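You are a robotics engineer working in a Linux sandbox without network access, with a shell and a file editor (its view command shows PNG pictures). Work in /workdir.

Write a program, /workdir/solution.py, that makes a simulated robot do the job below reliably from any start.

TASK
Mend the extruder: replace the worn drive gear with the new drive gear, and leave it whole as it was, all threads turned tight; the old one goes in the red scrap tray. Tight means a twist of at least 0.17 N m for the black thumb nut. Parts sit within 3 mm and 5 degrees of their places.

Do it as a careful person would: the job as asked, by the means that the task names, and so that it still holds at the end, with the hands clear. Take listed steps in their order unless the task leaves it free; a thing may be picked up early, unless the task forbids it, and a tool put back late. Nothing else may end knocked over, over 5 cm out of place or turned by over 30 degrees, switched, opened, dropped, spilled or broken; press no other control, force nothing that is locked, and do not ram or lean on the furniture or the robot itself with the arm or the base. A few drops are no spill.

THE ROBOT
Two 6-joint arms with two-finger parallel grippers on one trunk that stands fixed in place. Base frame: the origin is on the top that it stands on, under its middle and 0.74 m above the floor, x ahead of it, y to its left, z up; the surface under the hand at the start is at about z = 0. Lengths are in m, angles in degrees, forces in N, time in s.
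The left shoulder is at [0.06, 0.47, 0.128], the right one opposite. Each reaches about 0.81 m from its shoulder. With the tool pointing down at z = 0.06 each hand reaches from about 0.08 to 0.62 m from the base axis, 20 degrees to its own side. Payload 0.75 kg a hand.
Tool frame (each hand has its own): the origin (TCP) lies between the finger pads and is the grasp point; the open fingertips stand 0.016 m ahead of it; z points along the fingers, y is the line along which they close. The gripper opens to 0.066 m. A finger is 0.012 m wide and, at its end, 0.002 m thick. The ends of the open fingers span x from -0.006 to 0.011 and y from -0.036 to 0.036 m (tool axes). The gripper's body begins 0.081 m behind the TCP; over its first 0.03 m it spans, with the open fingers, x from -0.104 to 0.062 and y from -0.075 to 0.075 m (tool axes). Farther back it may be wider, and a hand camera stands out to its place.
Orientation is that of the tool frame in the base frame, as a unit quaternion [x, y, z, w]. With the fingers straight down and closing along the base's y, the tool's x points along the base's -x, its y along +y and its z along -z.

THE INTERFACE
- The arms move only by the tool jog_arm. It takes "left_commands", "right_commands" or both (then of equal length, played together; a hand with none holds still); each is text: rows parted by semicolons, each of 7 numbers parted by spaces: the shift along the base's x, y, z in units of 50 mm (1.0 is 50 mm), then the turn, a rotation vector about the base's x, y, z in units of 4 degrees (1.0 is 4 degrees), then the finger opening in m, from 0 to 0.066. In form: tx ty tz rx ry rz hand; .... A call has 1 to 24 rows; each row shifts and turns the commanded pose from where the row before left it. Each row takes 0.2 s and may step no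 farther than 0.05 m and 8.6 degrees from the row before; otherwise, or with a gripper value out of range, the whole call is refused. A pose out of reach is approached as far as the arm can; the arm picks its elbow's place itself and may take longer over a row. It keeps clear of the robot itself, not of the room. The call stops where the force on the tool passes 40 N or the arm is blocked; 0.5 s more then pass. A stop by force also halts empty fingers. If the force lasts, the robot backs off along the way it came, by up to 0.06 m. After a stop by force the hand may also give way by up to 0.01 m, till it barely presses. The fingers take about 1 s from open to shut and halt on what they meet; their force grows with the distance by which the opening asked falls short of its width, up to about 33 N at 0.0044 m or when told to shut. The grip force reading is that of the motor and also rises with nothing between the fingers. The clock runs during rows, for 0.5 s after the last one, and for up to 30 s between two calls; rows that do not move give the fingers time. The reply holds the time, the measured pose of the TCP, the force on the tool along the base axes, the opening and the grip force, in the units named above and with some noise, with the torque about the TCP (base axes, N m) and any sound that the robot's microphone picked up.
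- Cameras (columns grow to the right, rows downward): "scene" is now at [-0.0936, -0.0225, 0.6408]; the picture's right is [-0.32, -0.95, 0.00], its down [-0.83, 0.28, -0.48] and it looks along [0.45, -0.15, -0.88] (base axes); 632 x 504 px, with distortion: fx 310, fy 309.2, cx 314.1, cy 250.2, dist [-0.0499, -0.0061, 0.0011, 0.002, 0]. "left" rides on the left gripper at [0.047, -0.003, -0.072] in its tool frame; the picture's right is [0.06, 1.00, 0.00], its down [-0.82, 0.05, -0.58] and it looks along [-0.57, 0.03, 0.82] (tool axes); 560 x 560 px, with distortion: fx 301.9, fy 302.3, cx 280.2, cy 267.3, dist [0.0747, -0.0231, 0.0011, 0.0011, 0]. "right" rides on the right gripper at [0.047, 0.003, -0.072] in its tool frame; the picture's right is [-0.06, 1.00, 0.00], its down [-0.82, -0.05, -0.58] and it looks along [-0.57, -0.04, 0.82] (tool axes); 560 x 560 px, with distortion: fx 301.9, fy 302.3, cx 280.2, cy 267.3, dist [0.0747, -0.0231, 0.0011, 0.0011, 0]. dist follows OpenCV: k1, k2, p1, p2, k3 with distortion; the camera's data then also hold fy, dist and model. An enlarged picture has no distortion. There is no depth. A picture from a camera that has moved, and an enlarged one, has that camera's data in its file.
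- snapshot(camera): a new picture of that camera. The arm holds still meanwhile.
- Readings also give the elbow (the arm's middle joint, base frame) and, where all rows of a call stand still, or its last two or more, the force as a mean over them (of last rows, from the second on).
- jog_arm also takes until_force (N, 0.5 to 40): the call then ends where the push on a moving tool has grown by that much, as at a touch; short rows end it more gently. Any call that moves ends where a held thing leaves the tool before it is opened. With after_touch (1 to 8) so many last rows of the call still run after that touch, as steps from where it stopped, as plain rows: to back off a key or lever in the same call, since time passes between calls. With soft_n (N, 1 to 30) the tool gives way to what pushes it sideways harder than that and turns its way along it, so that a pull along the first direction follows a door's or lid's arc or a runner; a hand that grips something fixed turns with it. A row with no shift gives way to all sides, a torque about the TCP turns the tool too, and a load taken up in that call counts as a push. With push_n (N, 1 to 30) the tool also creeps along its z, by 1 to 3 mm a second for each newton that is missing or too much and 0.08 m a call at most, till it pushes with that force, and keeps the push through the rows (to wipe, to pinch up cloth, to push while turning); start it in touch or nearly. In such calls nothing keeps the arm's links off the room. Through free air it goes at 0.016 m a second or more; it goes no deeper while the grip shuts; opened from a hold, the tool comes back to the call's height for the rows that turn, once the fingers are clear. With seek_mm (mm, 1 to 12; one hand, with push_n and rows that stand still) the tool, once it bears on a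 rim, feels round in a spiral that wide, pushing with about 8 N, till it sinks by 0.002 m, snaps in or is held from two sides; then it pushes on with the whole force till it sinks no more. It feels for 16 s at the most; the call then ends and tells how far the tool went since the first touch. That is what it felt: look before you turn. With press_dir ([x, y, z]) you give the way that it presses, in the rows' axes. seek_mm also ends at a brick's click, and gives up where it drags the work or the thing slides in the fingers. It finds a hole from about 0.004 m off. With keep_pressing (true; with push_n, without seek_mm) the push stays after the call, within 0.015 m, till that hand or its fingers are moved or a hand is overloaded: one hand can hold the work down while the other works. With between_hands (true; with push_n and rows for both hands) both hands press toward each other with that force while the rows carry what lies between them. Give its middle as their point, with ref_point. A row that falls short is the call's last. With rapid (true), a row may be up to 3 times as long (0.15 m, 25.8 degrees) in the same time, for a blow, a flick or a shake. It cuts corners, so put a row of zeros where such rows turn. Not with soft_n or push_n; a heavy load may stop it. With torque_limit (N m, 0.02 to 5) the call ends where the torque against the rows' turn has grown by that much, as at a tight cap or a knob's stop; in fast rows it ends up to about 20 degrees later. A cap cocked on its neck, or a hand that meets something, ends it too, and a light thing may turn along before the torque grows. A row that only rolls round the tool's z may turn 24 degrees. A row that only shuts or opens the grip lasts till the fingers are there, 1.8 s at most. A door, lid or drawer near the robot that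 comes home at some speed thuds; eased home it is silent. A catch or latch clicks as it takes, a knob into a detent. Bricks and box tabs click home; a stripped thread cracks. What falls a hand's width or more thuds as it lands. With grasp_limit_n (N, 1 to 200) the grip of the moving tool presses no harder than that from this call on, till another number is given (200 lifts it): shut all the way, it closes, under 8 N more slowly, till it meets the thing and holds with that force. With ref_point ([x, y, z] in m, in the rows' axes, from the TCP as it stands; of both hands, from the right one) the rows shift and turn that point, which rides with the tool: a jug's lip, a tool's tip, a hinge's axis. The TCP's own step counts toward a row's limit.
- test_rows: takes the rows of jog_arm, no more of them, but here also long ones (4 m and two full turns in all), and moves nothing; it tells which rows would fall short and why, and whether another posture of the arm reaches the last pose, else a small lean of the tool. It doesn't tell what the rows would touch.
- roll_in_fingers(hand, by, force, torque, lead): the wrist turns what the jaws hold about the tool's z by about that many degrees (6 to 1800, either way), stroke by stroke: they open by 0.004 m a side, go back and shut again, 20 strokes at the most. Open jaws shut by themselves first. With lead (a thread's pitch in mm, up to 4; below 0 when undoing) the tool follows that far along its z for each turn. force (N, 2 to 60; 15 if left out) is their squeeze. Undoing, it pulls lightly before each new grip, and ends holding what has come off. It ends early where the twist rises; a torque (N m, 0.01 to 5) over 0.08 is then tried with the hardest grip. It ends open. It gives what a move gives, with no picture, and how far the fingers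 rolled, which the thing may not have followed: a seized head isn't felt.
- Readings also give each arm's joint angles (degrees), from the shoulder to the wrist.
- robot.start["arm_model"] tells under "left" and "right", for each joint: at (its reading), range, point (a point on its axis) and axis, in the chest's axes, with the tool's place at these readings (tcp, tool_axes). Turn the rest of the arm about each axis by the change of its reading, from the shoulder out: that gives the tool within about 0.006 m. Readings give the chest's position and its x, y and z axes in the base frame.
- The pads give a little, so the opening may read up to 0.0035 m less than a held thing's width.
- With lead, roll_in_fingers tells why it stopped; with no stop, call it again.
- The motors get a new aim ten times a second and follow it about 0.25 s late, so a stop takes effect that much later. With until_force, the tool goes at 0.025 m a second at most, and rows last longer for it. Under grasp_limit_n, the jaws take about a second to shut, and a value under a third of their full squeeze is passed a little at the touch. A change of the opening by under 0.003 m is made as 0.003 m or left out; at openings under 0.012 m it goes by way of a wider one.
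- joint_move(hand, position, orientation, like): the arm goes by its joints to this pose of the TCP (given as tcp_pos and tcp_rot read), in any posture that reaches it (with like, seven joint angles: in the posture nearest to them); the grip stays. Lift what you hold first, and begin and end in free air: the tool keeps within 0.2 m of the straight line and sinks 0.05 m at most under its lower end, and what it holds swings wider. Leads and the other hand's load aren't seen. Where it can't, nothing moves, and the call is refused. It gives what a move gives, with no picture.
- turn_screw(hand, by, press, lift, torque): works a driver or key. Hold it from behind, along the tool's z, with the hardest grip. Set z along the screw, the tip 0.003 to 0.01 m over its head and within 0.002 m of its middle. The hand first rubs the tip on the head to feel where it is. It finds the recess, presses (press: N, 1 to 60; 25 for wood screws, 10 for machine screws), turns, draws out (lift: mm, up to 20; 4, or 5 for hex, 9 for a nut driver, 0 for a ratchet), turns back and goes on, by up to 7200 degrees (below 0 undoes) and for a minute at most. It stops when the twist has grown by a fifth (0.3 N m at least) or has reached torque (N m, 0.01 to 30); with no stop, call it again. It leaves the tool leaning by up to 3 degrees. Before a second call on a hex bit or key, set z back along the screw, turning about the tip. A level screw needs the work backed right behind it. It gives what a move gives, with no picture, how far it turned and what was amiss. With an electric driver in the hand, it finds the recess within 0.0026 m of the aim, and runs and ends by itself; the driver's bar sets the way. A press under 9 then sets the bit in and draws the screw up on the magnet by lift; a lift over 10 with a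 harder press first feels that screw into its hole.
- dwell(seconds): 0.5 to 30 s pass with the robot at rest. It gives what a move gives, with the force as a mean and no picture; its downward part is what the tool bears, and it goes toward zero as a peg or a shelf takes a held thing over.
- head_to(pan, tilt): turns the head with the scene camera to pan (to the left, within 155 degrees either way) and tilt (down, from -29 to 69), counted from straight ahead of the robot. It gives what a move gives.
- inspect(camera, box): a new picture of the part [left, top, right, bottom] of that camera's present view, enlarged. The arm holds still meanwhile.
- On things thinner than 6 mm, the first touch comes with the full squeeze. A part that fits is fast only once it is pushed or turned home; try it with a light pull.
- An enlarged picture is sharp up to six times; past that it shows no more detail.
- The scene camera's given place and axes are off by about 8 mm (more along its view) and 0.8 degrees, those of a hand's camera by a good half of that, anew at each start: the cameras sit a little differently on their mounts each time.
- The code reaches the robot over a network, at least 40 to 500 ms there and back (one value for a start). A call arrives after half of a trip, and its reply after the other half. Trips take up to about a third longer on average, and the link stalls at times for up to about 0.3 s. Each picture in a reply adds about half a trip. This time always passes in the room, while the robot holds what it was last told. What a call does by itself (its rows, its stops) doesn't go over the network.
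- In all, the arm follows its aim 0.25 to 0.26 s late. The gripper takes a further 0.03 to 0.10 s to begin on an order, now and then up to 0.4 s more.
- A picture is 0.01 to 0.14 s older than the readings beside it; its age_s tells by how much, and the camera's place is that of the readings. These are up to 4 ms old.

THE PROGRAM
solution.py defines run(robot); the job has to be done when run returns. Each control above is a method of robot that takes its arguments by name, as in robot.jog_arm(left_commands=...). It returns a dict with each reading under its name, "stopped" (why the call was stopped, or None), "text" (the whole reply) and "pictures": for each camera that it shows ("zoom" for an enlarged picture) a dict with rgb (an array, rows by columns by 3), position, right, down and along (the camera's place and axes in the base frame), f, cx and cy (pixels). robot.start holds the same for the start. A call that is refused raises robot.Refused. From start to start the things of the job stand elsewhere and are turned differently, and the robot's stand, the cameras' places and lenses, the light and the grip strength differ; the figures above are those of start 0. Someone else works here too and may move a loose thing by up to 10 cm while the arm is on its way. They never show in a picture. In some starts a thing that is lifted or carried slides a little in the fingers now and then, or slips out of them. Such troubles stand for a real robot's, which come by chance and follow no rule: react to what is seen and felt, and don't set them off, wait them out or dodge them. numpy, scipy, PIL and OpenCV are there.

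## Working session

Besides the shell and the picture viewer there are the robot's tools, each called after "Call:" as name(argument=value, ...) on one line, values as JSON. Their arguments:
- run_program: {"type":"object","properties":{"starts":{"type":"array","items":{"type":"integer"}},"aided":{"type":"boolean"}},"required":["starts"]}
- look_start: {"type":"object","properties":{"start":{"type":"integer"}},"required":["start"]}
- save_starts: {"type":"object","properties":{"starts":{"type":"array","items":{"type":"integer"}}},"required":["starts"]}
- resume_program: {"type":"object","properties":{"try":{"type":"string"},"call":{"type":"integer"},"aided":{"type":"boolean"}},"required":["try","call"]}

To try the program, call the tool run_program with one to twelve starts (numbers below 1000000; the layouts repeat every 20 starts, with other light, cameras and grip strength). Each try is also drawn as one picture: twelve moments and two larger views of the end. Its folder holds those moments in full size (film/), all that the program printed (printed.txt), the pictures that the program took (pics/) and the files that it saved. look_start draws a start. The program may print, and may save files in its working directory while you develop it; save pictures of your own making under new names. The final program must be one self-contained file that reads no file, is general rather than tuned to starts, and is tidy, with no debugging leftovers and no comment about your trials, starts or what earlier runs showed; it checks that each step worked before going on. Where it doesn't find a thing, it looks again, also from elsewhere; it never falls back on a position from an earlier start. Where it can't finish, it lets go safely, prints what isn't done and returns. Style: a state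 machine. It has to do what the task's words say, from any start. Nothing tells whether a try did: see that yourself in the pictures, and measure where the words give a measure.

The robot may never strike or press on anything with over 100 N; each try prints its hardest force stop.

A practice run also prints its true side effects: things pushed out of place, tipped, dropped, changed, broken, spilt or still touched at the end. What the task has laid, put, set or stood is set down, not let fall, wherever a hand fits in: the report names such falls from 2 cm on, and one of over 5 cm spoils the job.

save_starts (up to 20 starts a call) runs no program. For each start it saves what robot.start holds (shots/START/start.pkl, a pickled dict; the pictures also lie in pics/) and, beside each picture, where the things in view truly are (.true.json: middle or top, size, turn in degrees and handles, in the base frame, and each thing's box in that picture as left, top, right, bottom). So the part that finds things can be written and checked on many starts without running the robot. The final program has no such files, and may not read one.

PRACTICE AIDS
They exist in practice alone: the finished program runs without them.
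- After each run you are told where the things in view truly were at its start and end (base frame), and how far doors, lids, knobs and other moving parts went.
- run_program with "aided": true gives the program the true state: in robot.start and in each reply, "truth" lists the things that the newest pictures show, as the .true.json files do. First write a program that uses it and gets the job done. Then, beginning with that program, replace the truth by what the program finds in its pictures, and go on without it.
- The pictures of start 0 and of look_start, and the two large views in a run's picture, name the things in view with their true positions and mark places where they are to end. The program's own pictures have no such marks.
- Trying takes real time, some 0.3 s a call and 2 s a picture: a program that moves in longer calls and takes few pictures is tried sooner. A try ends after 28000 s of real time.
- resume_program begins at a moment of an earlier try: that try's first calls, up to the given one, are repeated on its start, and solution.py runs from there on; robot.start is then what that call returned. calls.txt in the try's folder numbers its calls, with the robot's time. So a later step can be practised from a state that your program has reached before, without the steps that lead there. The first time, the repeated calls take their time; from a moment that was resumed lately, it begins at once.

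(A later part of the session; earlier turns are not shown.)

```bash
cd /workdir && ls && wc -l src/* && cat mk.sh && diff -r src src_v5 && echo same
```

```text
an1.py
an10.py
an11.py
an12.py
an13.py
an14.py
an15.py
an16.py
an17.py
an2.py
an3.py
an4.py
an5.py
an6.py
an7.py
an8.py
an9.py
brief.sh
calib.py
ctl.py
ctl_old.py
dev.py
devlib.py
devrun.py
ed.py
exp.py
exp1.py
job0.py
kin.py
link.py
load.py
mk.sh
models.py
mont.py
pics
plot.py
runs
shots
solution.py
src
src_v1
src_v2
src_v3
src_v4
src_v5
start0
t1.py
t10.py
t11.py
t12.py
t13.py
t14.py
t15.py
t16.py
t17.py
t18.py
t19.py
t2.py
t20.py
t21.py
t22.py
t3.py
t4.py
t5.py
t6.py
t7.py
t8.py
t9.py
tmp
vis.py
  121 src/a_geometry.py
  336 src/b_vision.py
  212 src/c_things.py
  280 src/d_arm.py
  879 src/e_job.py
 1828 total
# usage: sh mk.sh final | sh mk.sh 'RESUME=(27,100);MAXSET=1'
cd /workdir
cat src/[a-z]_*.py > solution.py
if [ "$1" != final ]; then cat devrun.py >> solution.py; echo "$1" >> solution.py; fi
python3 -c "import solution"
same
```

```bash
cd /workdir && cat src/a_geometry.py src/b_vision.py
```

```text
"""Replace the extruder's worn drive gear with the new one.

The scene camera finds the things; the hand cameras then fit edge models to them,
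which also calibrates each arm. A state machine takes the extruder apart, scraps the
worn gear and rebuilds the stack, looking before and after every step.

Poses are 4x4 matrices in metres. Angles are in degrees, small lengths in millimetres.
"""
from dataclasses import dataclass, replace
from functools import cached_property, reduce
from itertools import product

import cv2
import numpy as np
from numpy.linalg import inv, norm
from scipy.ndimage import median_filter
from scipy.spatial import ConvexHull
from scipy.spatial.transform import Rotation

MM = 1e-3


class Setback(Exception):
    """A step did not go as it should; the job regroups and looks again."""


# ------------------------------------------------------------------ geometry

def turn(vector):
    return Rotation.from_rotvec(vector, degrees=True).as_matrix()


def rotvec(matrix):
    return Rotation.from_matrix(matrix).as_rotvec(degrees=True)


def pose(rotation=np.eye(3), position=(0, 0, 0)):
    T = np.eye(4)
    T[:3, :3], T[:3, 3] = rotation, position
    return T


def at(x=0, y=0, z=0):
    return pose(position=np.array([x, y, z]) * MM)


def turned(x=0, y=0, z=0):
    return pose(turn([x, y, z]))


def upright(position, yaw):
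    return pose(turn([0, 0, yaw]), position)


def raised(T, millimetres):
    return at(z=millimetres) @ T


def apply(T, points):
    return np.asarray(points) @ T[:3, :3].T + T[:3, 3]


def unit(vectors):
    return vectors / norm(vectors, axis=-1, keepdims=True)


def gap(A, B):
    """The shift (mm) and turn (degrees) from pose A to pose B, along the outer axes."""
    return np.r_[(B[:3, 3] - A[:3, 3]) / MM, rotvec(B[:3, :3] @ A[:3, :3].T)]


def moved(T, step):
    return pose(turn(step[3:]) @ T[:3, :3], T[:3, 3] + step[:3] * MM)


def heading(T):
    return np.degrees(np.arctan2(T[1, 0] - T[0, 1], T[0, 0] + T[1, 1]))


def tilt(T):
    return np.degrees(np.arccos(np.clip(T[2, 2], -1, 1)))


def rolled(T):
    """The turn about its own z that points the x of a lying pose down."""
    return np.degrees(np.arctan2(-T[2, 1], -T[2, 0]))


def apart(a, b):
    """The level distance (mm) between two points or poses."""
    a, b = (x[:2, 3] if x.ndim == 2 else x[:2] for x in (a, b))
    return norm(a - b) / MM


def wrapped(angle):
    return (angle + 180) % 360 - 180


def angle_about(axis, a, b):
    """The turn about the axis that takes direction a towards direction b."""
    return np.degrees(np.arctan2(axis @ np.cross(a, b), a @ b - (a @ axis) * (b @ axis)))


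def cheapest(options):
    """Of pairs of a cost and a thing, the one that costs least."""
    return min(options, key=lambda option: option[0], default=(np.inf, None))


def likeliest(fits):
    """Of pairs of a pose and a score, the one that scores best."""
    return max(fits, key=lambda fit: fit[1], default=(None, 0))


def ranked(fits):
    return sorted(fits, key=lambda fit: -fit[1])


def variances(*sigmas):
    return np.diag(np.square(np.hstack(sigmas).astype(float)))


# ------------------------------------------------------------------ vision

class View:
    """A picture without distortion, with the pose of its camera and what blocks its sight."""
    COARSE = 3

    def __init__(self, picture):
        rgb = np.ascontiguousarray(picture["rgb"])
        self.f, self.centre = picture["f"], np.array([picture["cx"], picture["cy"]], float)
        if picture.get("dist") is not None:
            ideal = np.array([[self.f, 0, self.centre[0]], [0, self.f, self.centre[1]], [0, 0, 1]])
            lens = ideal.copy()
            lens[1, 1] = picture["fy"]
            rgb = cv2.undistort(rgb, lens, np.array(picture["dist"], float), None, ideal)
        self.rgb, self.size = rgb, np.array(rgb.shape[1::-1])
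        self.image = cv2.GaussianBlur(np.sqrt(rgb.astype(np.float32) + 8) * 16, (0, 0), 0.9)
        axes = np.array([picture["right"], picture["down"], picture["along"]]).T
        self.pose = pose(Rotation.from_matrix(axes).as_matrix(), picture["position"])
        self.blockers = []

    @property
    def eye(self):
        return self.pose[:3, 3]

    def project(self, points):
        local = apply(inv(self.pose), points)
        return local[..., :2] / np.maximum(local[..., 2:], 1e-3) * self.f + self.centre

    def rays(self, pixels):
        flat = (np.asarray(pixels, float) - self.centre) / self.f
        return unit(np.insert(flat, 2, 1, axis=-1) @ self.pose[:3, :3].T)

    def at_height(self, pixels, z):
        rays = self.rays(pixels)
        return self.eye + rays * (z - self.eye[2]) / np.minimum(rays[..., 2:], -0.05)

    @cached_property
    def edge_maps(self):
        """Coarse maps of edge strength, one for each of twelve directions."""
        small = cv2.resize(self.image, None, fx=1 / self.COARSE, fy=1 / self.COARSE, interpolation=cv2.INTER_AREA)
        gx, gy = cv2.Sobel(small, cv2.CV_32F, 1, 0) / 8, cv2.Sobel(small, cv2.CV_32F, 0, 1) / 8
        size = norm(np.hypot(gx, gy), axis=2)
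        maps = []
        for angle in np.arange(12) * np.pi / 12:
            along = norm(gx * np.cos(angle) + gy * np.sin(angle), axis=2)
            maps.append(cv2.GaussianBlur((along / (size + 1e-3)) ** 8 * size ** 2 / (size ** 2 + 100), (0, 0), 1))
        return np.array(maps, np.float32)

    @cached_property
    def balanced(self):
        """The picture scaled so that the grey of the table is (1, 1, 1)."""
        rgb = cv2.GaussianBlur(self.rgb.astype(np.float32), (0, 0), 0.7)
        grey = (rgb.min(axis=2) > 0.6 * rgb.max(axis=2)) & (rgb.max(axis=2) > 70)
        return (rgb + 4) / (np.median(rgb[grey], axis=0) + 4 if grey.any() else 128)

    def patches(self, colour, z):
        """Pose and side lengths (mm, longer first) of each patch of a colour that lies at height z."""
        mask = colour(*np.moveaxis(self.balanced, 2, 0)).astype(np.uint8)
        mask = cv2.morphologyEx(mask, cv2.MORPH_CLOSE, np.ones((3, 3), np.uint8))
        found = []
        for outline in cv2.findContours(mask, cv2.RETR_EXTERNAL, cv2.CHAIN_APPROX_NONE)[0]:
            if len(outline) >= 8:
                points = self.at_height(outline[:, 0], z)[:, :2] / MM
                centre, sides, yaw = cv2.minAreaRect(points.astype(np.float32))
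                found.append((at(*centre) @ turned(z=yaw), np.sort(sides)[::-1]))
        return found

    def spots(self, colour, size, blockers):
        """Places just over the table that show a spot of this colour and size (mm), each with its strength."""
        grid = np.moveaxis(np.mgrid[-100:550:3, -500:500:3, 10:11], 0, -1)[:, :, 0] * MM
        pixels = self.project(grid).astype(np.float32)
        plan = cv2.remap(self.balanced.astype(np.float32), pixels, None, cv2.INTER_LINEAR, borderMode=cv2.BORDER_REPLICATE)
        light = np.minimum(median_filter(plan.max(axis=2), 19), 1)        # below one in shadows
        like = (colour(*np.moveaxis(plan, 2, 0) / light) * ((pixels >= 0) & (pixels < self.size)).all(axis=2)).astype(np.float32)
        for blocker, B in [*self.blockers, *blockers]:
            like[like > 0] *= ~blocker.hides(apply(inv(B), self.eye), apply(inv(B), grid[like > 0]), 3 * MM)
        inner, outer = (cv2.GaussianBlur(like, (0, 0), size / k) for k in (12, 4))
        strength = inner - 1.3 * outer
        peaks = (strength >= cv2.dilate(strength, np.ones((11, 11)))) & (strength > 0.1)
        return list(zip(grid[peaks], strength[peaks]))


class Shape:
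    """Edges to look for in a picture, and convex solids that hide edges. Built in millimetres."""

    def __init__(self):
        self.solids, self.marks, self.tubes, self.bores = [], [], [], []

    def solid(self, corners):
        self.solids.append(ConvexHull(np.array(corners, float) * MM).equations)

    def line(self, a, b, face1=(0, 0, 0), face2=(0, 0, 0), radius=0, step=1.5, trim=0.8):
        """An edge between two faces, given by their normals; it may be rounded."""
        a, b = np.array(a, float), np.array(b, float)
        length, along = norm(b - a), unit(b - a)
        for u in np.linspace(trim, length - trim, max(2, int((length - 2 * trim) / step))):
            self.marks.append([*(a + u * along) * MM, *along, *face1, *face2, radius * MM, 1])

    def box(self, low, high, radius=0, step=1.5, edges=True):
        ends, inset = np.array([low, high], float), 0.15 + 0.35 * radius
        self.solid(np.stack(np.meshgrid(*(ends + [[inset], [-inset]]).T), -1).reshape(-1, 3))
        for axis, i, j in np.ndindex(3 * edges, 2, 2):
            u, v = (axis + 1) % 3, (axis + 2) % 3
            face1, face2 = np.eye(3)[u] * (2 * i - 1), np.eye(3)[v] * (2 * j - 1)
            edge = ends.copy()
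            edge[:, u], edge[:, v] = ends[i, u], ends[j, v]
            self.line(*(edge - radius * (face1 + face2)), face1, face2, radius, step, 0.8 + radius)

    def ring(self, x, y, z, radius, count=24, weight=1):
        for a in np.arange(count) * 2 * np.pi / count:
            point = np.array([x + radius * np.cos(a), y + radius * np.sin(a), z]) * MM
            self.marks.append([*point, -np.sin(a), np.cos(a), 0, 0, 0, 0, 0, 0, 0, 0, weight])

    def rod(self, x, y, z0, z1, radius, weight=1):
        self.solid([[x + (radius - 0.1) * np.cos(a), y + (radius - 0.1) * np.sin(a), z]
                    for a in np.arange(16) * np.pi / 8 for z in (z0 + 0.1, z1 - 0.1)])
        for z in np.linspace(z0 + 0.7, z1 - 0.7, max(2, int((z1 - z0) / 1.5))) if weight else ():
            self.tubes.append([x * MM, y * MM, z * MM, radius * MM, weight])

    def bore(self, x, z0, z1, radius, weight=1):
        """A hole right through: its rims, the lower one also as far as it shows inside."""
        for z in (z0, z1):
            self.ring(x, 0, z, radius, weight=weight)
        self.bores.append([x * MM, z0 * MM, z1 * MM, radius * MM, weight])

    def wheel(self, teeth, root, tip, z0, z1, hub, step):
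        """A toothed wheel on a hub. The ridges of its teeth count only in views from the side or from below."""
        a, up = np.arange(2 * teeth) * np.pi / teeth, np.array([0, 0, 1])
        corners = np.c_[np.cos(a), np.sin(a), 0 * a] * np.tile([tip, root], teeth)[:, None]
        flanks = unit(np.cross(np.roll(corners, -1, axis=0) - corners, up))
        for k, corner in enumerate(corners):
            self.line(corners[k - 1] + z1 * up, corner + z1 * up, flanks[k - 1], up, step=step, trim=0.6)
            self.line(corners[k - 1] + z0 * up, corner + z0 * up, flanks[k - 1], -up, step=step, trim=0.6)
            if k % 2 == 0:
                self.line(corner + z0 * up, corner + z1 * up, flanks[k - 1] - 1.3 * up, flanks[k] - 1.3 * up, step=2)
        for out in unit(corners):
            for z, face in ((0, out - 0.1 * up), (z0, out)):
                point, along = hub * out + z * up, 0.3 * np.cross(up, out)
                self.line(point - along, point + along, face, face, trim=0)
        self.rod(0, 0, z0, z1, root, weight=0)
        self.rod(0, 0, 0, z0, hub)

    def hides(self, eye, points, margin=0):
        hidden = np.zeros(len(points), bool)
        for planes in self.solids:
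            start, rate = planes[:, :3] @ eye + planes[:, 3] - margin, (points - eye) @ planes[:, :3].T
            with np.errstate(divide="ignore", invalid="ignore"):
                t = -start / rate
            enter, leave = np.where(rate < 0, t, 0).max(axis=1), np.where(rate > 0, t, 1).min(axis=1)
            hidden |= np.maximum(enter, 0) < np.minimum(leave, 1)
        return hidden

    def clearance(self, points):
        """About how far (mm) each point is from the solids; below zero inside one."""
        return np.min([(points @ planes[:, :3].T + planes[:, 3]).max(axis=1) for planes in self.solids], axis=0) / MM

    def edges(self, eye):
        """Rows of point, direction and weight for the edges that show from the eye."""
        marks = np.array(self.marks)
        points, along, face1, face2 = (marks[:, k:k + 3] for k in (0, 3, 6, 9))
        sight = unit(eye - points)
        front1, front2 = (sight * face1).sum(axis=1), (sight * face2).sum(axis=1)
        shows = ~face1.any(axis=1) | (front1 * front2 < 0) | ((marks[:, 12] == 0) & (front1 > 0) & (front2 > 0))
        side = unit(np.cross(along, sight))
        side *= np.sign((side * (face1 + face2)).sum(axis=1, keepdims=True))
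        rows = [np.c_[points + side * marks[:, 12:13], along, marks[:, 13]][shows]]
        if self.tubes:
            tubes = np.array(self.tubes)
            towards = eye[:2] - tubes[:, :2]
            c = np.minimum(tubes[:, 3:4] / norm(towards, axis=1, keepdims=True), 1)
            for sign in (1, -1):
                rim = unit(towards) * c + sign * unit(towards)[:, ::-1] * [-1, 1] * np.sqrt(1 - c * c)
                rows.append(np.c_[tubes[:, :2] + rim * tubes[:, 3:4], tubes[:, 2],
                                  np.tile([0, 0, 1], (len(tubes), 1)), tubes[:, 4]][c[:, 0] < 0.5])
        rows = np.vstack(rows)
        rows = [rows[~self.hides(eye, rows[:, :3])]]
        a = np.arange(24) * np.pi / 12
        for x, z0, z1, radius, weight in self.bores:
            rim = np.c_[x + radius * np.cos(a), radius * np.sin(a), z0 + 0 * a]
            mouth = rim + (eye - rim) * (z1 - z0) / (eye[2] - z0)
            inside = (np.hypot(mouth[:, 0] - x, mouth[:, 1]) < radius - 0.3 * MM) & (eye[2] > z1)
            rows.append(np.c_[rim, -np.sin(a), np.cos(a), 0 * a, weight + 0 * a][inside])
        return np.vstack(rows)


def joined(*members):
    """One shape from several, each given with its shift."""
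    whole = Shape()
    for shape, T in members:
        shift = T[:3, 3]
        whole.solids += [np.c_[planes[:, :3], planes[:, 3] - planes[:, :3] @ shift] for planes in shape.solids]
        whole.marks += [[*(row[:3] + shift), *row[3:]] for row in shape.marks]
        whole.tubes += [[*(row[:3] + shift), *row[3:]] for row in shape.tubes]
    return whole


def visible(view, shape, T, blockers):
    eye = apply(inv(T), view.eye)
    rows = shape.edges(eye)
    points = apply(T, rows[:, :3])
    pixels = view.project(points)
    shows = ((pixels > 4) & (pixels < view.size - 5)).all(axis=1)
    shows &= norm(np.cross(rows[:, 3:6], unit(eye - rows[:, :3])), axis=1) > 0.15
    for blocker, B in [*view.blockers, *blockers]:
        shows &= ~blocker.hides(apply(inv(B), view.eye), apply(inv(B), points), 0.7 * MM)
    return rows[shows, :3], rows[shows, 3:6], rows[shows, 6]


def in_picture(view, T, points, along):
    pixels = view.project(apply(T, points))
    tangents = unit(view.project(apply(T, points + 1e-4 * along)) - pixels)
    return pixels, tangents, tangents[:, ::-1] * [-1, 1]


def nearest_edges(view, pixels, tangents, normals, sigma):
    """Distance along each normal to the likeliest edge in the picture, and its strength (0 to 1)."""
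    reach = int(np.ceil(2.5 * sigma)) + 1
    steps = np.arange(-reach - 2, reach + 3)[None, :, None] * normals[:, None]
    profile = 0
    for offset in (-2, 0, 2):
        grid = ((pixels + offset * tangents)[:, None] + steps).astype(np.float32)
        profile = profile + cv2.remap(view.image, grid, None, cv2.INTER_LINEAR, borderMode=cv2.BORDER_REPLICATE) / 3
    slope = norm(profile[:, 2:] - profile[:, :-2], axis=2) / 2
    a, b, c = slope[:, :-2], slope[:, 1:-1], slope[:, 2:]
    distance = np.arange(-reach, reach + 1) + np.clip(0.5 * (a - c) / np.minimum(a - 2 * b + c, -1e-6), -0.5, 0.5)
    strength = np.where((b >= a) & (b > c), b * b / (b * b + 36), 0)
    best = np.arange(len(pixels)), np.argmax(strength * np.exp(-distance ** 2 / (2 * sigma ** 2)), axis=1)
    return distance[best], strength[best]


@dataclass
class Search:
    """A shape to be found in a view near a guessed pose.

    The doubt gives the spread of the guess about the pivot, along and about the shape's
    own axes. Every fit returns a pose and the share of the edges that it explains.
    """
    view: View
    shape: Shape
    guess: np.ndarray
    pivot: np.ndarray
    doubt: tuple
    blockers: tuple = ()

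    def fit(self, T, sigmas=(10, 7, 5, 3.5, 2.5, 2, 1.5, 1.5)):
        view, pivot = self.view, self.pivot
        prior = 1 / np.r_[np.array(self.doubt[:3]) * MM, np.radians(self.doubt[3:])] ** 2
        for k, sigma in enumerate(sigmas):
            if k % 3 == 0:
                points, along, weights = visible(view, self.shape, T, self.blockers)
                if len(points) < 25:
                    return T, 0.0
            pixels, tangents, normals = in_picture(view, T, points, along)
            distance, strength = nearest_edges(view, pixels, tangents, normals, sigma)
            to_camera = inv(view.pose) @ T
            local = apply(to_camera, points)
            slope = np.c_[normals, -(normals * local[:, :2]).sum(axis=1) / local[:, 2]] * view.f / local[:, 2:]
            slope = slope @ to_camera[:3, :3]
            J = np.c_[slope, np.cross(points - pivot, slope)]
            X = inv(self.guess) @ T
            strayed = np.r_[apply(X, pivot) - pivot, np.radians(rotvec(X[:3, :3]))]
            step = np.zeros(6)
            for scale in (sigma, 0.7 * sigma, 0.5 * sigma):
                w = weights * strength / (1 + ((distance - J @ step) / scale) ** 2) ** 2 / max(2, sigma) ** 2
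                step = np.linalg.solve(J.T @ (J * w[:, None]) + np.diag(prior), J.T @ (w * distance) - prior * strayed)
            R = turn(np.degrees(step[3:]))
            T = T @ pose(R, pivot - R @ pivot + step[:3])
        return T, float(np.average(strength * np.exp(-(distance - J @ step) ** 2 / 2.9), weights=weights))

    def fit_anew(self, guess):
        return replace(self, guess=guess).fit(guess)

    def shifts(self, T, reach, count):
        """Poses shifted across the picture, by up to reach mm, where the outline meets edges; each with a merit."""
        view, k = self.view, View.COARSE
        points, along, weights = visible(view, self.shape, T, self.blockers)
        if len(points) < 25:
            return []
        pixels, _, normals = in_picture(view, T, points, along)
        middle = apply(T, self.pivot)
        distance = norm(middle - view.eye)
        r = int(min(reach * MM / distance * view.f, 240) / k) + 1
        maps = np.pad(view.edge_maps, ((0, 0), (r + 1, r + 1), (r + 1, r + 1)), constant_values=0.1)
        directions = np.round(np.arctan2(normals[:, 1], normals[:, 0]) / np.pi * 12).astype(int) % 12
        merit = np.zeros((2 * r + 1, 2 * r + 1), np.float32)
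        for (x, y), d, w in zip(np.round((pixels - 1) / k).astype(int) + 1, directions, weights / weights.sum()):
            merit += w * maps[d, y:y + 2 * r + 1, x:x + 2 * r + 1]
        peaks = np.argwhere(merit >= cv2.dilate(merit, np.ones((5, 5))))
        found = []
        for y, x in sorted(peaks, key=lambda p: -merit[p[0], p[1]])[:count]:
            ray = view.rays(view.project(middle) + (np.array([x, y]) - r) * k)
            found.append((pose(position=view.eye + ray * distance - middle) @ T, merit[y, x]))
        return found

    def scan(self, starts, reach, count=6):
        """The best fit among the likeliest shifts of several starting poses."""
        shifted = [found for T in starts for found in self.shifts(T, reach, max(2, count // len(starts)))]
        fits = [self.fit(T) for T, _ in sorted(shifted, key=lambda found: -found[1])[:count]]
        return likeliest([(self.guess, 0.0), *fits])

    def credit(self, T, colour, contrast):
        """From 0 to 1: whether enough of the shape shows at T, with this colour within its outline and not round it."""
        view, points = self.view, visible(self.view, self.shape, T, self.blockers)[0]
        if len(points) < 25:
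            return 0
        corners = view.project(apply(T, points))
        corners = corners[ConvexHull(corners, qhull_options="QJ").vertices]
        sides = np.roll(corners, 1, axis=0) - corners
        outline = np.vstack([corners + u * sides for u in (0.1, 0.3, 0.5, 0.7, 0.9)])
        lengths = np.tile(norm(sides, axis=1), 5)
        middle = apply(T, self.pivot)
        outward = np.tile(sides[:, ::-1] * [-1, 1], (5, 1)) / (lengths[:, None] + 1e-6) * view.f * MM / norm(middle - view.eye)

        def fill(pixels):
            x, y = np.clip(pixels, 0, view.size - 1).astype(int).T
            return np.average(colour(*view.balanced[y, x].T), weights=lengths)

        within = sum(fill(outline + u * (view.project(middle) - outline)) for u in (0.2, 0.5))
        share = len(points) / len(self.shape.edges(apply(inv(T), view.eye)))
        return min(within, 1) * (1 - contrast * fill(outline + 3 * outward)) * min(share / 0.7, 1)

    def swung(self, T, x=0, y=0, z=0):
        return T @ pose(position=self.pivot) @ turned(x, y, z) @ pose(position=-self.pivot)

    def locate(self, reach, good=0.68, rounds=8):
        """Fit from the guess, then from ever more starts round it until the fit is good."""
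        random, best = np.random.default_rng(0), self.fit(self.guess)
        for k in range(rounds):
            if best[1] > good:
                break
            base, spread = (best[0], 0.3) if k % 3 == 2 else (self.guess, 0.8)
            starts = [self.swung(base, *random.normal(size=3) * self.doubt[3:] * spread) for _ in range(5)]
            best = likeliest([best, self.scan([base, *starts], reach, 5)])
        return self.fit(best[0], (3, 2, 1.5, 1.5))
```

```bash
cd /workdir && cat src/c_things.py src/d_arm.py
```

```text
# ------------------------------------------------------------------ the things

PAD = 3.5            # middle of the finger pads along the tool's x
TIPS = 16            # the fingertips along the tool's z
MIDDLE = at(z=80)    # middle of the stack, in the extruder's frame


def body_shape():
    """The extruder without its loose parts; x runs from the pin past the shaft to the stud."""
    shape = Shape()
    shape.box((-65, -50, 0), (65, 50, 11.6), radius=0.6, step=3)
    shape.box((-27.35, -27.35, 11.6), (27.35, 27.35, 22.4))
    shape.box((-21, -21, 8), (21, 21, 52), edges=False)
    shape.box((-31.05, -21, 51.8), (31.05, 21, 57.7), radius=1.4)
    for x, y in ((1, 1), (1, -1), (-1, 1), (-1, -1)):
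        shape.ring(15.55 * x, 15.55 * y, 58.2, 2.42, 12)
    for x, radius, foot, top in ((-24, 3.05, 79.5, 87.9), (0, 2.55, 62, 87.9), (24, 3.05, 79.5, 102.4)):
        shape.rod(x, 0, foot, top - 3, radius)
        shape.ring(x, 0, top, 1.95, 16)
    for x in (-24, 24):
        shape.rod(x, 0, 58, 78.8, 4.5, weight=0.3)
    shape.ring(-12.9, 0, 64, 4.7, weight=0.5)
    return shape


def cover_shape():
    shape = Shape()
    shape.box((-34, -15, 0), (34, 15, 10))
    for x in (-24, 0, 24):
        shape.bore(x, 0, 10, 3.25)
    return shape


def nut_shape():
    shape = Shape()
    shape.wheel(24, 11.6, 12.25, 5, 14, hub=7.4, step=0.5)
    shape.bore(0, 0, 14, 3.3)
    return shape


def gear_shape():
    shape = Shape()
    shape.wheel(17, 9.05, 10.8, 9, 20, hub=6.45, step=0.7)
    shape.bore(0, 0, 20, 2.75, weight=2)
    return shape


def leaflet_shape():
    """The leaning board of the leaflet, from the middle of its foot."""
    shape = Shape()
    corners = np.array([[0, -210, 0], [0, 210, 0], [140, 210, 265], [140, -210, 265]])
    for a, b in zip(corners, np.roll(corners, -1, axis=0)):
        shape.line(a, b, step=12)
    shape.solid([*corners + [0.5, 0, 0], *corners * [0, 1, 0] + [190, 0, 0]])
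    return shape


def finger_shape(opening):
    shape = Shape()
    y = opening / MM / 2 - 0.05
    a, b, c = np.array([[PAD + 5.04, y, TIPS], [PAD - 5.04, y, TIPS], [PAD + 5.04, y + 1.6, TIPS]])
    inner, outer = np.array([-7.8, 2.2, -22]), np.array([4, 10.5, -22])
    roots = [b + 2.5 * inner, c + 2.5 * outer, a + [10, 5.5, -55], b + [-19.5, 26.25, -55]]
    for side in (-1, 1):
        mirror = np.array([1, side, 1])
        for start, end, step in ((a, b, 0.6), (a, c, 0.35), (b, b + inner, 1), (c, c + 0.7 * outer, 1)):
            shape.line(start * mirror, end * mirror, step=step, trim=step)
        shape.solid(np.array([a, b, c, *roots]) * mirror + [0, 0.1 * side, -0.1])
    return shape


def finger_points(opening):
    """Points all over the fingers when they are so far (mm) apart."""
    tip = np.array([[[x, y, 0] for x in np.linspace(-5, 5, 6)] for y in (0, 1.6)]).reshape(-1, 3)
    root = np.array([[[x, y, -55] for x in np.linspace(-24.5, 15, 6)] for y in (5.5, 28)]).reshape(-1, 3)
    points = np.vstack([tip + u * (root - tip) for u in np.linspace(0, 1, 15)]) + [PAD, opening / 2, TIPS]
    return np.r_[points, points * [1, -1, 1]] * MM


def red(r, g, b):
    return (r > 1.5 * g) & (r > 1.35 * b)


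def crimson(r, g, b):
    return red(r, g, b) & (g < 1.35 * b)


def blue(r, g, b):
    return (b > 1.5 * r) & (b > 1.15 * g)


def gold(r, g, b):
    return (r > 1.5 * b) & (g > 1.25 * b) & (g > 0.55 * r)


def dark(r, g, b):
    return np.clip(2 - 2.4 * np.maximum(np.maximum(r, g), b), 0, 1)


@dataclass(eq=False)
class Tray:
    colour: object
    side: float
    height: float
    floor: float

    @cached_property
    def shape(self):
        """Its walls."""
        shape, half = Shape(), self.side / 2
        for inner, outer in ((-half, 5 - half), (half - 5, half)):
            shape.box((inner, -half, -9), (outer, half, self.height), edges=False)
            shape.box((-half, inner, -9), (half, outer, self.height), edges=False)
        return shape


@dataclass(eq=False)
class Part:
    name: str
    shape: Shape
    colour: object
    seat: np.ndarray     # its pose in the extruder's frame
    entry: float         # height over the seat at which it meets the tip of its post
    height: float
    width: float
    waist: float         # the height at which it is gripped
    lean: float = 0      # of the tool that fits it, by preference
    tooth: float = 0     # angle from tooth to tooth; none if it is not round
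    hole: float = 0      # the hole that meets its post first, along its x
    good: float = 0.67   # the score of a good fit

    def middle(self, T):
        return apply(T, [0, 0, self.height * MM / 2])

    def foot(self, T):
        """The point under its middle, as low as its lowest edge."""
        return np.r_[self.middle(T)[:2], apply(T, np.array(self.shape.marks)[:, :3])[:, 2].min()]

    def stood(self, T, spot):
        """The shift that brings the part from T to rest on the spot."""
        return pose(position=spot - self.foot(T))

    def span(self, in_hand):
        """Its width (mm) between the fingers."""
        return self.height if abs(in_hand[1, 2]) > 0.7 else self.width

    def aligned(self, T, like):
        """Of the poses that look the same as T, the one that is turned least from another."""
        if self.tooth:
            return T @ turned(z=heading(inv(T) @ like))
        twins = [T @ at(z=self.height / 2) @ turned(*axis) @ at(z=-self.height / 2) for axis in 180 * np.eye(4)[:, :3]]
        return min((twin for twin in twins if tilt(twin) < 135), key=lambda twin: norm(gap(twin, like)[3:]))

    def lookalikes(self, T):
        """The poses one hole along from T, which explain many of the same edges."""
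        return [T @ at(x) for x in (-self.hole, self.hole) if x and self.attitude(T) != 1]

    def squared(self, in_hand):
        """Its pose in the hand, turned by whole teeth so that its y lies along the fingers' closing line."""
        yaw = np.degrees(np.arctan2(-in_hand[1, 0], in_hand[1, 1]))
        return in_hand @ turned(z=self.tooth * round(yaw / self.tooth)) if self.tooth else in_hand

    @staticmethod
    def attitude(T):
        """0 if it is upright, 1 if it lies on its side, 2 if it is upside down."""
        return round(tilt(T) / 90)

    def attitudes(self):
        """The ways in which it can lie on a flat top."""
        if not self.tooth:
            return [turned(z=yaw) @ turned(x=roll) for yaw in range(0, 180, 5) for roll in (0, 90)]
        standing = [turned(y=flip) @ turned(z=self.tooth * k / 3) for flip in (0, 180) for k in range(3)]
        return standing + [turned(z=yaw) @ turned(y=90) for yaw in np.arange(0, 360, 7.5)]

    def grasps(self, T, along=0):
        """Poses of the tool that grip the part at T, in groups that differ only by a turn about its axis."""
        attitude, bottom = self.attitude(T), self.foot(T)[2]
        flanks = [(self.waist, [0]), (self.waist, [180])]
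        if attitude == 1:
            groups = [(self.height / 2, [90, 270]), *(flanks if self.tooth else ())]
        else:
            groups = [(self.waist, range(0, 360, 15))] if self.tooth else flanks
        for lean in sorted({self.lean, 0, *range(-35, 46, 10)}):
            lowest = bottom / MM + 2 + 4 * np.cos(np.radians(lean)) + 5 * abs(np.sin(np.radians(lean)))
            for height, yaws in groups:
                pads = T @ at(along, 0, height) @ turned(z=rolled(T) * (attitude == 1)) @ turned(y=-90 * attitude)
                pads = raised(pads, max(lowest - pads[2, 3] / MM, 0))
                yield [pads @ turned(z=yaw) @ turned(y=180 - lean) @ at(-PAD, 0, 4 - TIPS) for yaw in yaws]

    @staticmethod
    def slant(in_hand, lean):
        """By how much the held part is off upright when the tool leans so."""
        return tilt(turned(y=180 - lean) @ in_hand)

    def best_rest(self, in_hand):
        """How far from upright the held part can be set down, as a penalty, and the lean of the tool that does it."""
        options = []
        for lean in range(-35, 46):
            T = turned(y=180 - lean) @ in_hand
            attitude = self.attitude(T)
            slope = 0 if self.tooth else 20 * abs(T[2, 0])
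            options.append((25 * attitude + (tilt(T) / 3 - 30 * attitude) ** 2 + slope + abs(lean) / 100, lean))
        return min(options)


OVERHEAD = -28           # the lean that puts the hand's camera on the axis of what it holds
BODY, LEAFLET = body_shape(), leaflet_shape()
SCRAP_TRAY, PARTS_TRAY = Tray(red, 112, 25, 4), Tray(blue, 102, 11, 6)
NUT = Part("thumb nut", nut_shape(), dark, at(24, 0, 89), 13, 14, 23.4, 9.5, OVERHEAD, 15, good=0.57)
COVER = Part("cover", cover_shape(), crimson, at(0, 0, 79), 23, 10, 29.6, 6, hole=24)
WORN_GEAR = Part("worn gear", gear_shape(), dark, at(0, 0, 58), 29.5, 20, 20.4, 13.5, 0, 360 / 17)
NEW_GEAR = Part("new gear", gear_shape(), gold, at(0, 0, 58), 29.5, 20, 20.4, 14, OVERHEAD, 360 / 17)
# ------------------------------------------------------------------ an arm

JOINTS = [0, 1, 3, 4, 5, 6]                   # the six that move
SHOULDER, ELBOW, PITCH, ROLL = 1, 2, 4, 5
ROW_UNITS = np.array([50, 50, 50, 4, 4, 4.0])
ROW_GRAIN = np.array([0.1, 0.1, 0.1, 0.04, 0.04, 0.04])    # the robot rounds finer steps
LAG = np.array([0, -1, -0.2, 0, 0, 0, 0.1, 1.15, 0.3, 0, 0, 0])    # the joints' usual biases, then their dead bands
LAG_SPREAD = (0.08, 0.4, 0.3, 0.1, 0.1, 0.15, 0.05, 0.3, 0.15, 0, 0, 0)
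GRIPPER_LOW, GRIPPER_HIGH = np.array([-104, -75, -140]), np.array([62, 75, -81])


def grained(row):
    return np.round(row / ROW_GRAIN) * ROW_GRAIN


class Arm:
    """Kinematics, calibration and motion of one arm.

    q holds the joint readings. The calibration (six joint offsets, then the shift and turn of
    the camera on its mount) makes true poses of them. The joints trail their aim by a bias
    and, in the direction of travel, by a dead band. Every free move teaches both of these,
    and any shift of the commanded pose, which the robot does not report.
    """

    def __init__(self, robot, side):
        self.robot, self.side = robot, side
        model, chest = robot.start["arm_model"][side], np.array(robot.start["chest position"])
        self.zero, self.limits = np.array(model["at"])[JOINTS], np.array(model["range"])[JOINTS]
        self.points, self.axes = np.array(model["point"])[JOINTS] + chest, unit(np.array(model["axis"])[JOINTS])
        self.home = pose(Rotation.from_matrix(np.array(model["tool_axes"]).T).as_matrix(), model["tcp"] + chest)
        self.base, self.roll_sign = self.points[SHOULDER], -np.sign(self.axes[ROLL] @ self.home[:3, 2])
        self.calibration, self.calibrated = np.zeros(12), False
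        self.lag, self.lag_doubt, self.adrift = LAG, variances(LAG_SPREAD, 2, 2, 5), False
        self.read(robot.start)
        self.opening = round(self.width * MM, 3)
        self.mount = inv(self.pose) @ View(robot.start["pictures"][side]).pose
        self.command = self.pose
        lag = np.cross(self.command[:3, 2], [0, 0, -1])
        if norm(lag) < 0.03:                  # it has been told to point straight down
            self.command = moved(self.command, np.r_[0, 0, 0, np.degrees(lag)])
        self.aim = self.inverse(self.command)

    def forward(self, q):
        """The tool's pose and the Jacobian (mm and degrees a degree) at these joint angles."""
        T, axes, points = np.eye(4), [], []
        for R, axis, point in zip(turn(self.axes * (q - self.zero)[:, None]), self.axes, self.points):
            axes.append(T[:3, :3] @ axis)
            points.append(apply(T, point))
            T = T @ pose(R, point - R @ point)
        T = T @ self.home
        return T, np.c_[np.radians(np.cross(axes, T[:3, 3] - points)) / MM, axes].T

    def inverse(self, T):
        """Joint readings that put the tool at T, or stretch the arm towards it."""
        a, elbow, wrist = self.axes, self.points[ELBOW], self.points[PITCH]
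        upper, fore, target = elbow - self.base, wrist - elbow, apply(T @ inv(self.home), wrist) - self.base
        bend = (target @ target - upper @ upper - fore @ fore) / (2 * norm(upper) * norm(fore))
        d = np.zeros(6)
        d[2] = np.degrees(np.arccos(np.clip(bend, -1, 0.985))) - angle_about(a[2], upper, fore)
        d[0] = angle_about(a[0], upper + fore, target)
        d[1] = angle_about(a[1], upper + turn(a[2] * d[2]) @ fore, turn(-a[0] * d[0]) @ target)
        rest = turn(-a[2] * d[2]) @ turn(-a[1] * d[1]) @ turn(-a[0] * d[0]) @ T[:3, :3] @ self.home[:3, :3].T
        d[4] = np.degrees(np.arccos(np.clip(a[3] @ rest @ a[5], -1, 1))) - angle_about(a[4], a[3], a[5])
        d[3] = angle_about(a[3], turn(a[4] * d[4]) @ a[5], rest @ a[5])
        d[5] = angle_about(a[5], a[4], turn(-a[4] * d[4]) @ turn(-a[3] * d[3]) @ rest @ a[4])
        return wrapped(self.zero + d - self.calibration[:6])

    def strain(self, T):
        """How awkward it is to hold the tool at T; infinite where the arm cannot."""
        q = self.inverse(T)
        slack = np.minimum(q - self.limits[:, 0], self.limits[:, 1] - q)
        span = (apply(T @ inv(self.home), self.points[PITCH]) - self.base)[:2]
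        to_pole = norm(self.base[:2] + span * np.clip(-self.base[:2] @ span / (span @ span), 0, 1))
        if not 28 < q[ELBOW] < 152 or q[PITCH] < 12 or slack.min() < 8 or to_pole < 0.07:
            return np.inf
        return np.square(np.maximum([60 - q[ELBOW], q[ELBOW] - 130, 40 - q[PITCH], 30 - slack.min()], 0) / 12).sum()

    @property
    def pose(self):
        return self.forward(self.q + self.calibration[:6])[0]

    @property
    def empty(self):
        """Have the fingers shut on nothing?"""
        return self.width < 8

    def roll(self, T=None):
        """The last joint's angle, now or at T, counted anticlockwise as seen from behind the tool."""
        return (self.q if T is None else self.inverse(T))[ROLL] * self.roll_sign

    def read(self, reply):
        q = np.array(reply[f"{self.side}_joint angles"])[JOINTS]
        T = pose(Rotation.from_quat(reply[f"{self.side}_tcp_rot"]).as_matrix(), reply[f"{self.side}_tcp_pos"])
        self.q = q + self.correction(q, T, np.full(6, 0.04))
        self.width = reply[f"{self.side}_opening"] / MM
        self.twist = reply[f"{self.side}_wrist_torque"][2]

    def correction(self, q, T, freedom):
        """The change of q, of about the given size for each joint, that brings the tool closer to T."""
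        F, J = self.forward(q)
        return np.linalg.solve(J.T @ J / 0.01 + np.diag(freedom ** -2.0), J.T @ gap(F, T) / 0.01)

    def jog(self, rows, aim, hold=2, **options):
        """Play rows of shift (mm) and turn (degrees) that end at this joint aim. Returns what stopped them, if anything."""
        rows, lead = [*rows, *[np.zeros(6)] * hold], np.r_[(self.aim - self.q)[:ROLL], 0]
        for k in range(0, len(rows), 24):
            text = ";".join(" ".join(f"{v:.4f}" for v in (*row / ROW_UNITS, self.opening)) for row in rows[k:k + 24])
            reply = self.robot.jog_arm(**{f"{self.side}_commands": text}, **options)
            self.read(reply)
            if reply["stopped"] or "out of reach" in reply["text"]:
                self.start_afresh(LAG[:6] if "force" in (reply["stopped"] or "") else lead)
                return reply["stopped"] or "the pose is out of reach"
        self.aim, self.command = aim, reduce(moved, rows, self.command)
        return None

    def start_afresh(self, lead):
        """Take the commanded pose to be where the arm is, but for this lead of the joints' aim."""
        self.aim, self.command = self.q + lead, self.forward(self.q + lead)[0]
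        self.lag_doubt += variances(np.full(6, 0.3), np.zeros(6), 3, 3, 10)
        self.adrift = True

    def anchor(self):
        """In free air after a stop: name a pose outright, so that the commanded one is known again."""
        if self.adrift:
            self.adrift, aim = False, self.q + LAG[:6]
            T = self.forward(aim)[0]
            position, quaternion = T[:3, 3].round(3), Rotation.from_matrix(T[:3, :3]).as_quat().round(3)
            self.read(self.robot.joint_move(hand=self.side, position=position.tolist(), orientation=quaternion.tolist(),
                                            like=np.insert(aim, 2, 0).tolist()))
            self.command = pose(Rotation.from_quat(quaternion).as_matrix(), position)
            self.aim = aim + self.correction(aim, self.command, np.full(6, 2.0))
            self.lag, self.lag_doubt = LAG, variances(LAG_SPREAD, 0.5, 0.5, 0.5)

    def send(self, aims, **options):
        rows, T = [], self.command
        for q in aims:
            N = self.forward(q)[0]
            step = gap(T, N)
            for left in range(int(max(norm(step[:3]) / 49, norm(step[3:]) / 8.5)) + 1, 0, -1):
                rows.append(grained(gap(T, N) / left))
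                T = moved(T, rows[-1])
        return self.jog(rows, aims[-1], **options)

    def spin(self, angle, pace=22, **options):
        """Turn the last joint alone, anticlockwise as seen from behind the tool, by at most pace degrees a row."""
        count = int(abs(angle) / pace) + 1
        rows = [grained(np.r_[0, 0, 0, -self.command[:3, 2] * angle / count])] * count
        self.lag_doubt[:6, :6] += variances(np.full(6, abs(angle) / 2000))
        return self.jog(rows, self.aim + np.eye(6)[ROLL] * angle * self.roll_sign, **options)

    def follow(self, way, free, **options):
        """Drive the joints through these readings, making up for their lag."""
        start = q = self.q
        bias, band = self.lag[:6], np.maximum(self.lag[6:], 0)
        side, run, aims = np.clip((self.aim - q - bias) / (band + 1e-6), -1, 1), np.zeros(6), []
        for goal in way:
            step = goal - q
            new_side = np.where(abs(step) > 0.02, np.sign(step), 0)
            if np.abs((new_side - side) * band).max() > 0.4:
                aims.append(q + bias + new_side * band)
            aims.append(goal + bias + new_side * band)
            q, side, run = goal, new_side, np.where(run * step < 0, 0, run) + step
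        stopped = self.send(aims, **options)
        drift = min(0.4, 0.07 + 0.01 * np.abs(self.q - start)[:ROLL].max())
        self.lag_doubt[:6, :6] += variances(np.array([0.3, 1, 0.6, 0.3, 0.5, 0.5]) * drift)
        if free and not stopped:
            if norm(self.forward(q)[1][:3] @ (self.q - q)) > 30:
                self.start_afresh(bias)
                return "it ended far from its goal"
            self.learn_lag(side, np.where(np.abs(run) > 0.15, 0, band))
        return stopped

    def learn_lag(self, side, slack):
        """A Kalman update from where the joints came to rest, each on the given side of its dead band."""
        to_joints = inv(self.forward(self.q)[1])
        H = np.c_[np.eye(6), np.diag(side), -to_joints[:, :3]]
        noise = to_joints @ variances(0.5, 0.5, 0.5, 0.2, 0.2, 0.2) @ to_joints.T + variances(slack + 0.03)
        gain = self.lag_doubt @ H.T @ inv(H @ self.lag_doubt @ H.T + noise)
        change, shift = np.split(gain @ (self.aim - self.q - H[:, :12] @ self.lag), [12])
        self.lag = np.clip(self.lag + change, LAG - 1.5, LAG + 1.5)
        self.lag_doubt = self.lag_doubt - gain @ H @ self.lag_doubt
        self.command, self.aim = at(*shift) @ self.command, self.aim + to_joints[:, :3] @ shift

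    def route(self, stops, step=25):
        """Joint readings along straight lines through the stops, at most step mm apart."""
        offsets, way, here, poses = self.calibration[:6], [self.q], self.pose[:3, 3], []
        for T in stops:
            q0, q1, shift = way[-1], self.inverse(T), T[:3, 3] - here
            count = int(max(norm(shift) / MM / step, np.abs(q1 - q0).max() / 8)) + 1
            for u in np.arange(1, count + 1) / count:
                poses.append(pose(self.forward(q0 + u * (q1 - q0) + offsets)[0][:3, :3], here + u * shift))
                way.append(self.inverse(poses[-1]))
            here = T[:3, 3]
        way, freedom = np.array(way[1:]), np.full(6, 2.0)
        if np.abs(way[:, SHOULDER] - self.q[SHOULDER]).max() < 0.4:    # not worth crossing its dead band
            way[:, SHOULDER], freedom[SHOULDER] = self.q[SHOULDER], 1e-4
        if norm(gap(self.forward(way[-1] + offsets)[0], stops[-1])[:3]) > 30:
            raise Setback(f"the {self.side} arm does not reach so far")
        return [q + np.clip(self.correction(q + offsets, T, freedom), -1.5, 1.5) for q, T in zip(way, poses)]

    def go(self, *stops, step=25):
        """Move through free air."""
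        stopped = self.follow(self.route(stops, step), free=True)
        if stopped:
            raise Setback(f"the {self.side} arm was stopped: {stopped}")

    def push(self, *stops, step=3, **options):
        """Move while in touch with something. Returns why the move was stopped, if it was."""
        return self.follow(self.route(stops, step), free=False, **options)

    def settle(self, T, across=0.8, height=2, tries=5):
        """Go to T, and again until the tool rests that close (mm) to it."""
        for _ in range(tries):
            miss = gap(self.pose, T)
            if norm(miss[:2]) < across and abs(miss[2]) < height and norm(miss[3:]) < 1.2:
                return
            self.go(T, step=8)

    def descend(self, T, across=0.8):
        """Come down on T in two moves, so that the second one knows the lag."""
        self.go(raised(T, 20), raised(T, 9), step=8)
        self.settle(T, across, tries=3)
        if gap(T, self.pose)[2] > 4.5:
            self.adrift = True
            raise Setback(f"something is in the way of the {self.side} hand")
        self.settle(T, across, tries=2)

    def set_fingers(self, millimetres):
        self.opening = millimetres * MM
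        self.jog([], self.aim, hold=3 if millimetres else 1)

    def camera(self, q, calibration):
        return self.forward(q + calibration[:6])[0] @ moved(self.mount, calibration[6:])

    def look(self, point=None, half=280):
        """A view of so many pixels to each side of a point; without a point, of the whole picture."""
        camera = self.camera(self.q, self.calibration)
        local = np.array([0, 0, 1]) if point is None else apply(inv(camera), point)
        x, y = np.clip(local[:2] / local[2] * 302 + [280, 267], half, 560 - half).astype(int).tolist()
        view = View(self.robot.inspect(camera=self.side, box=[x - half, y - half, x + half, y + half])["pictures"]["zoom"])
        view.pose, view.blockers = camera, [(finger_shape(self.width * MM), self.pose)]
        return view

    def sight_fingers(self):
        """Where the camera sees the point between the fingertips, in its own frame."""
        tip = np.array([PAD, 0, TIPS]) * MM
        view = self.look(apply(self.pose, tip), 150)
        fingers, view.blockers = view.blockers[0][0], []
        search = Search(view, fingers, self.pose, tip, (2, 2, 2, 0.3, 0.3, 0.3))
        T, score = likeliest([search.fit(self.pose), search.scan([self.pose], 6)])
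        return apply(inv(view.pose) @ T, tip) if score > 0.4 else None

    def calibrate(self, sightings, extruder, doubt, tip=None):
        """Fit the calibration to sightings (q, pose in the camera) of the extruder and to the fingertips.

        Returns the extruder's pose and how badly the sightings agree with it.
        """
        sigmas = np.array([2, 1.5, 1.5, 2.5, 2.5, 2.5, 4, 4, 4, 0.4, 0.4, 0.4, doubt, doubt, 1.5])

        def placed(x):
            return upright(np.r_[extruder[:2, 3] + x[12:14] * MM, 0], heading(extruder) + x[14])

        def misses(x):
            rows = [x / sigmas]
            if tip is not None:
                rows.append((apply(moved(self.mount, x[6:12]), tip) / MM - [PAD, 0, TIPS]) / [0.2, 0.2, 0.3])
            for q, seen in sightings:
                miss = gap(placed(x) @ MIDDLE, self.camera(q, x[:12]) @ seen @ MIDDLE)
                rows.append(miss / [0.3, 0.3, 0.6, 0.15, 0.15, 0.12])
            return np.hstack(rows)

        x = np.zeros(15)
        for _ in range(4):
            miss = misses(x)
            J = np.array([misses(x + d) - miss for d in 1e-3 * np.eye(15)]).T / 1e-3
            x = x - np.linalg.lstsq(J, miss, rcond=None)[0]
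        self.calibration = x[:12]
        return placed(x), np.sqrt(np.mean(misses(x) ** 2))
```

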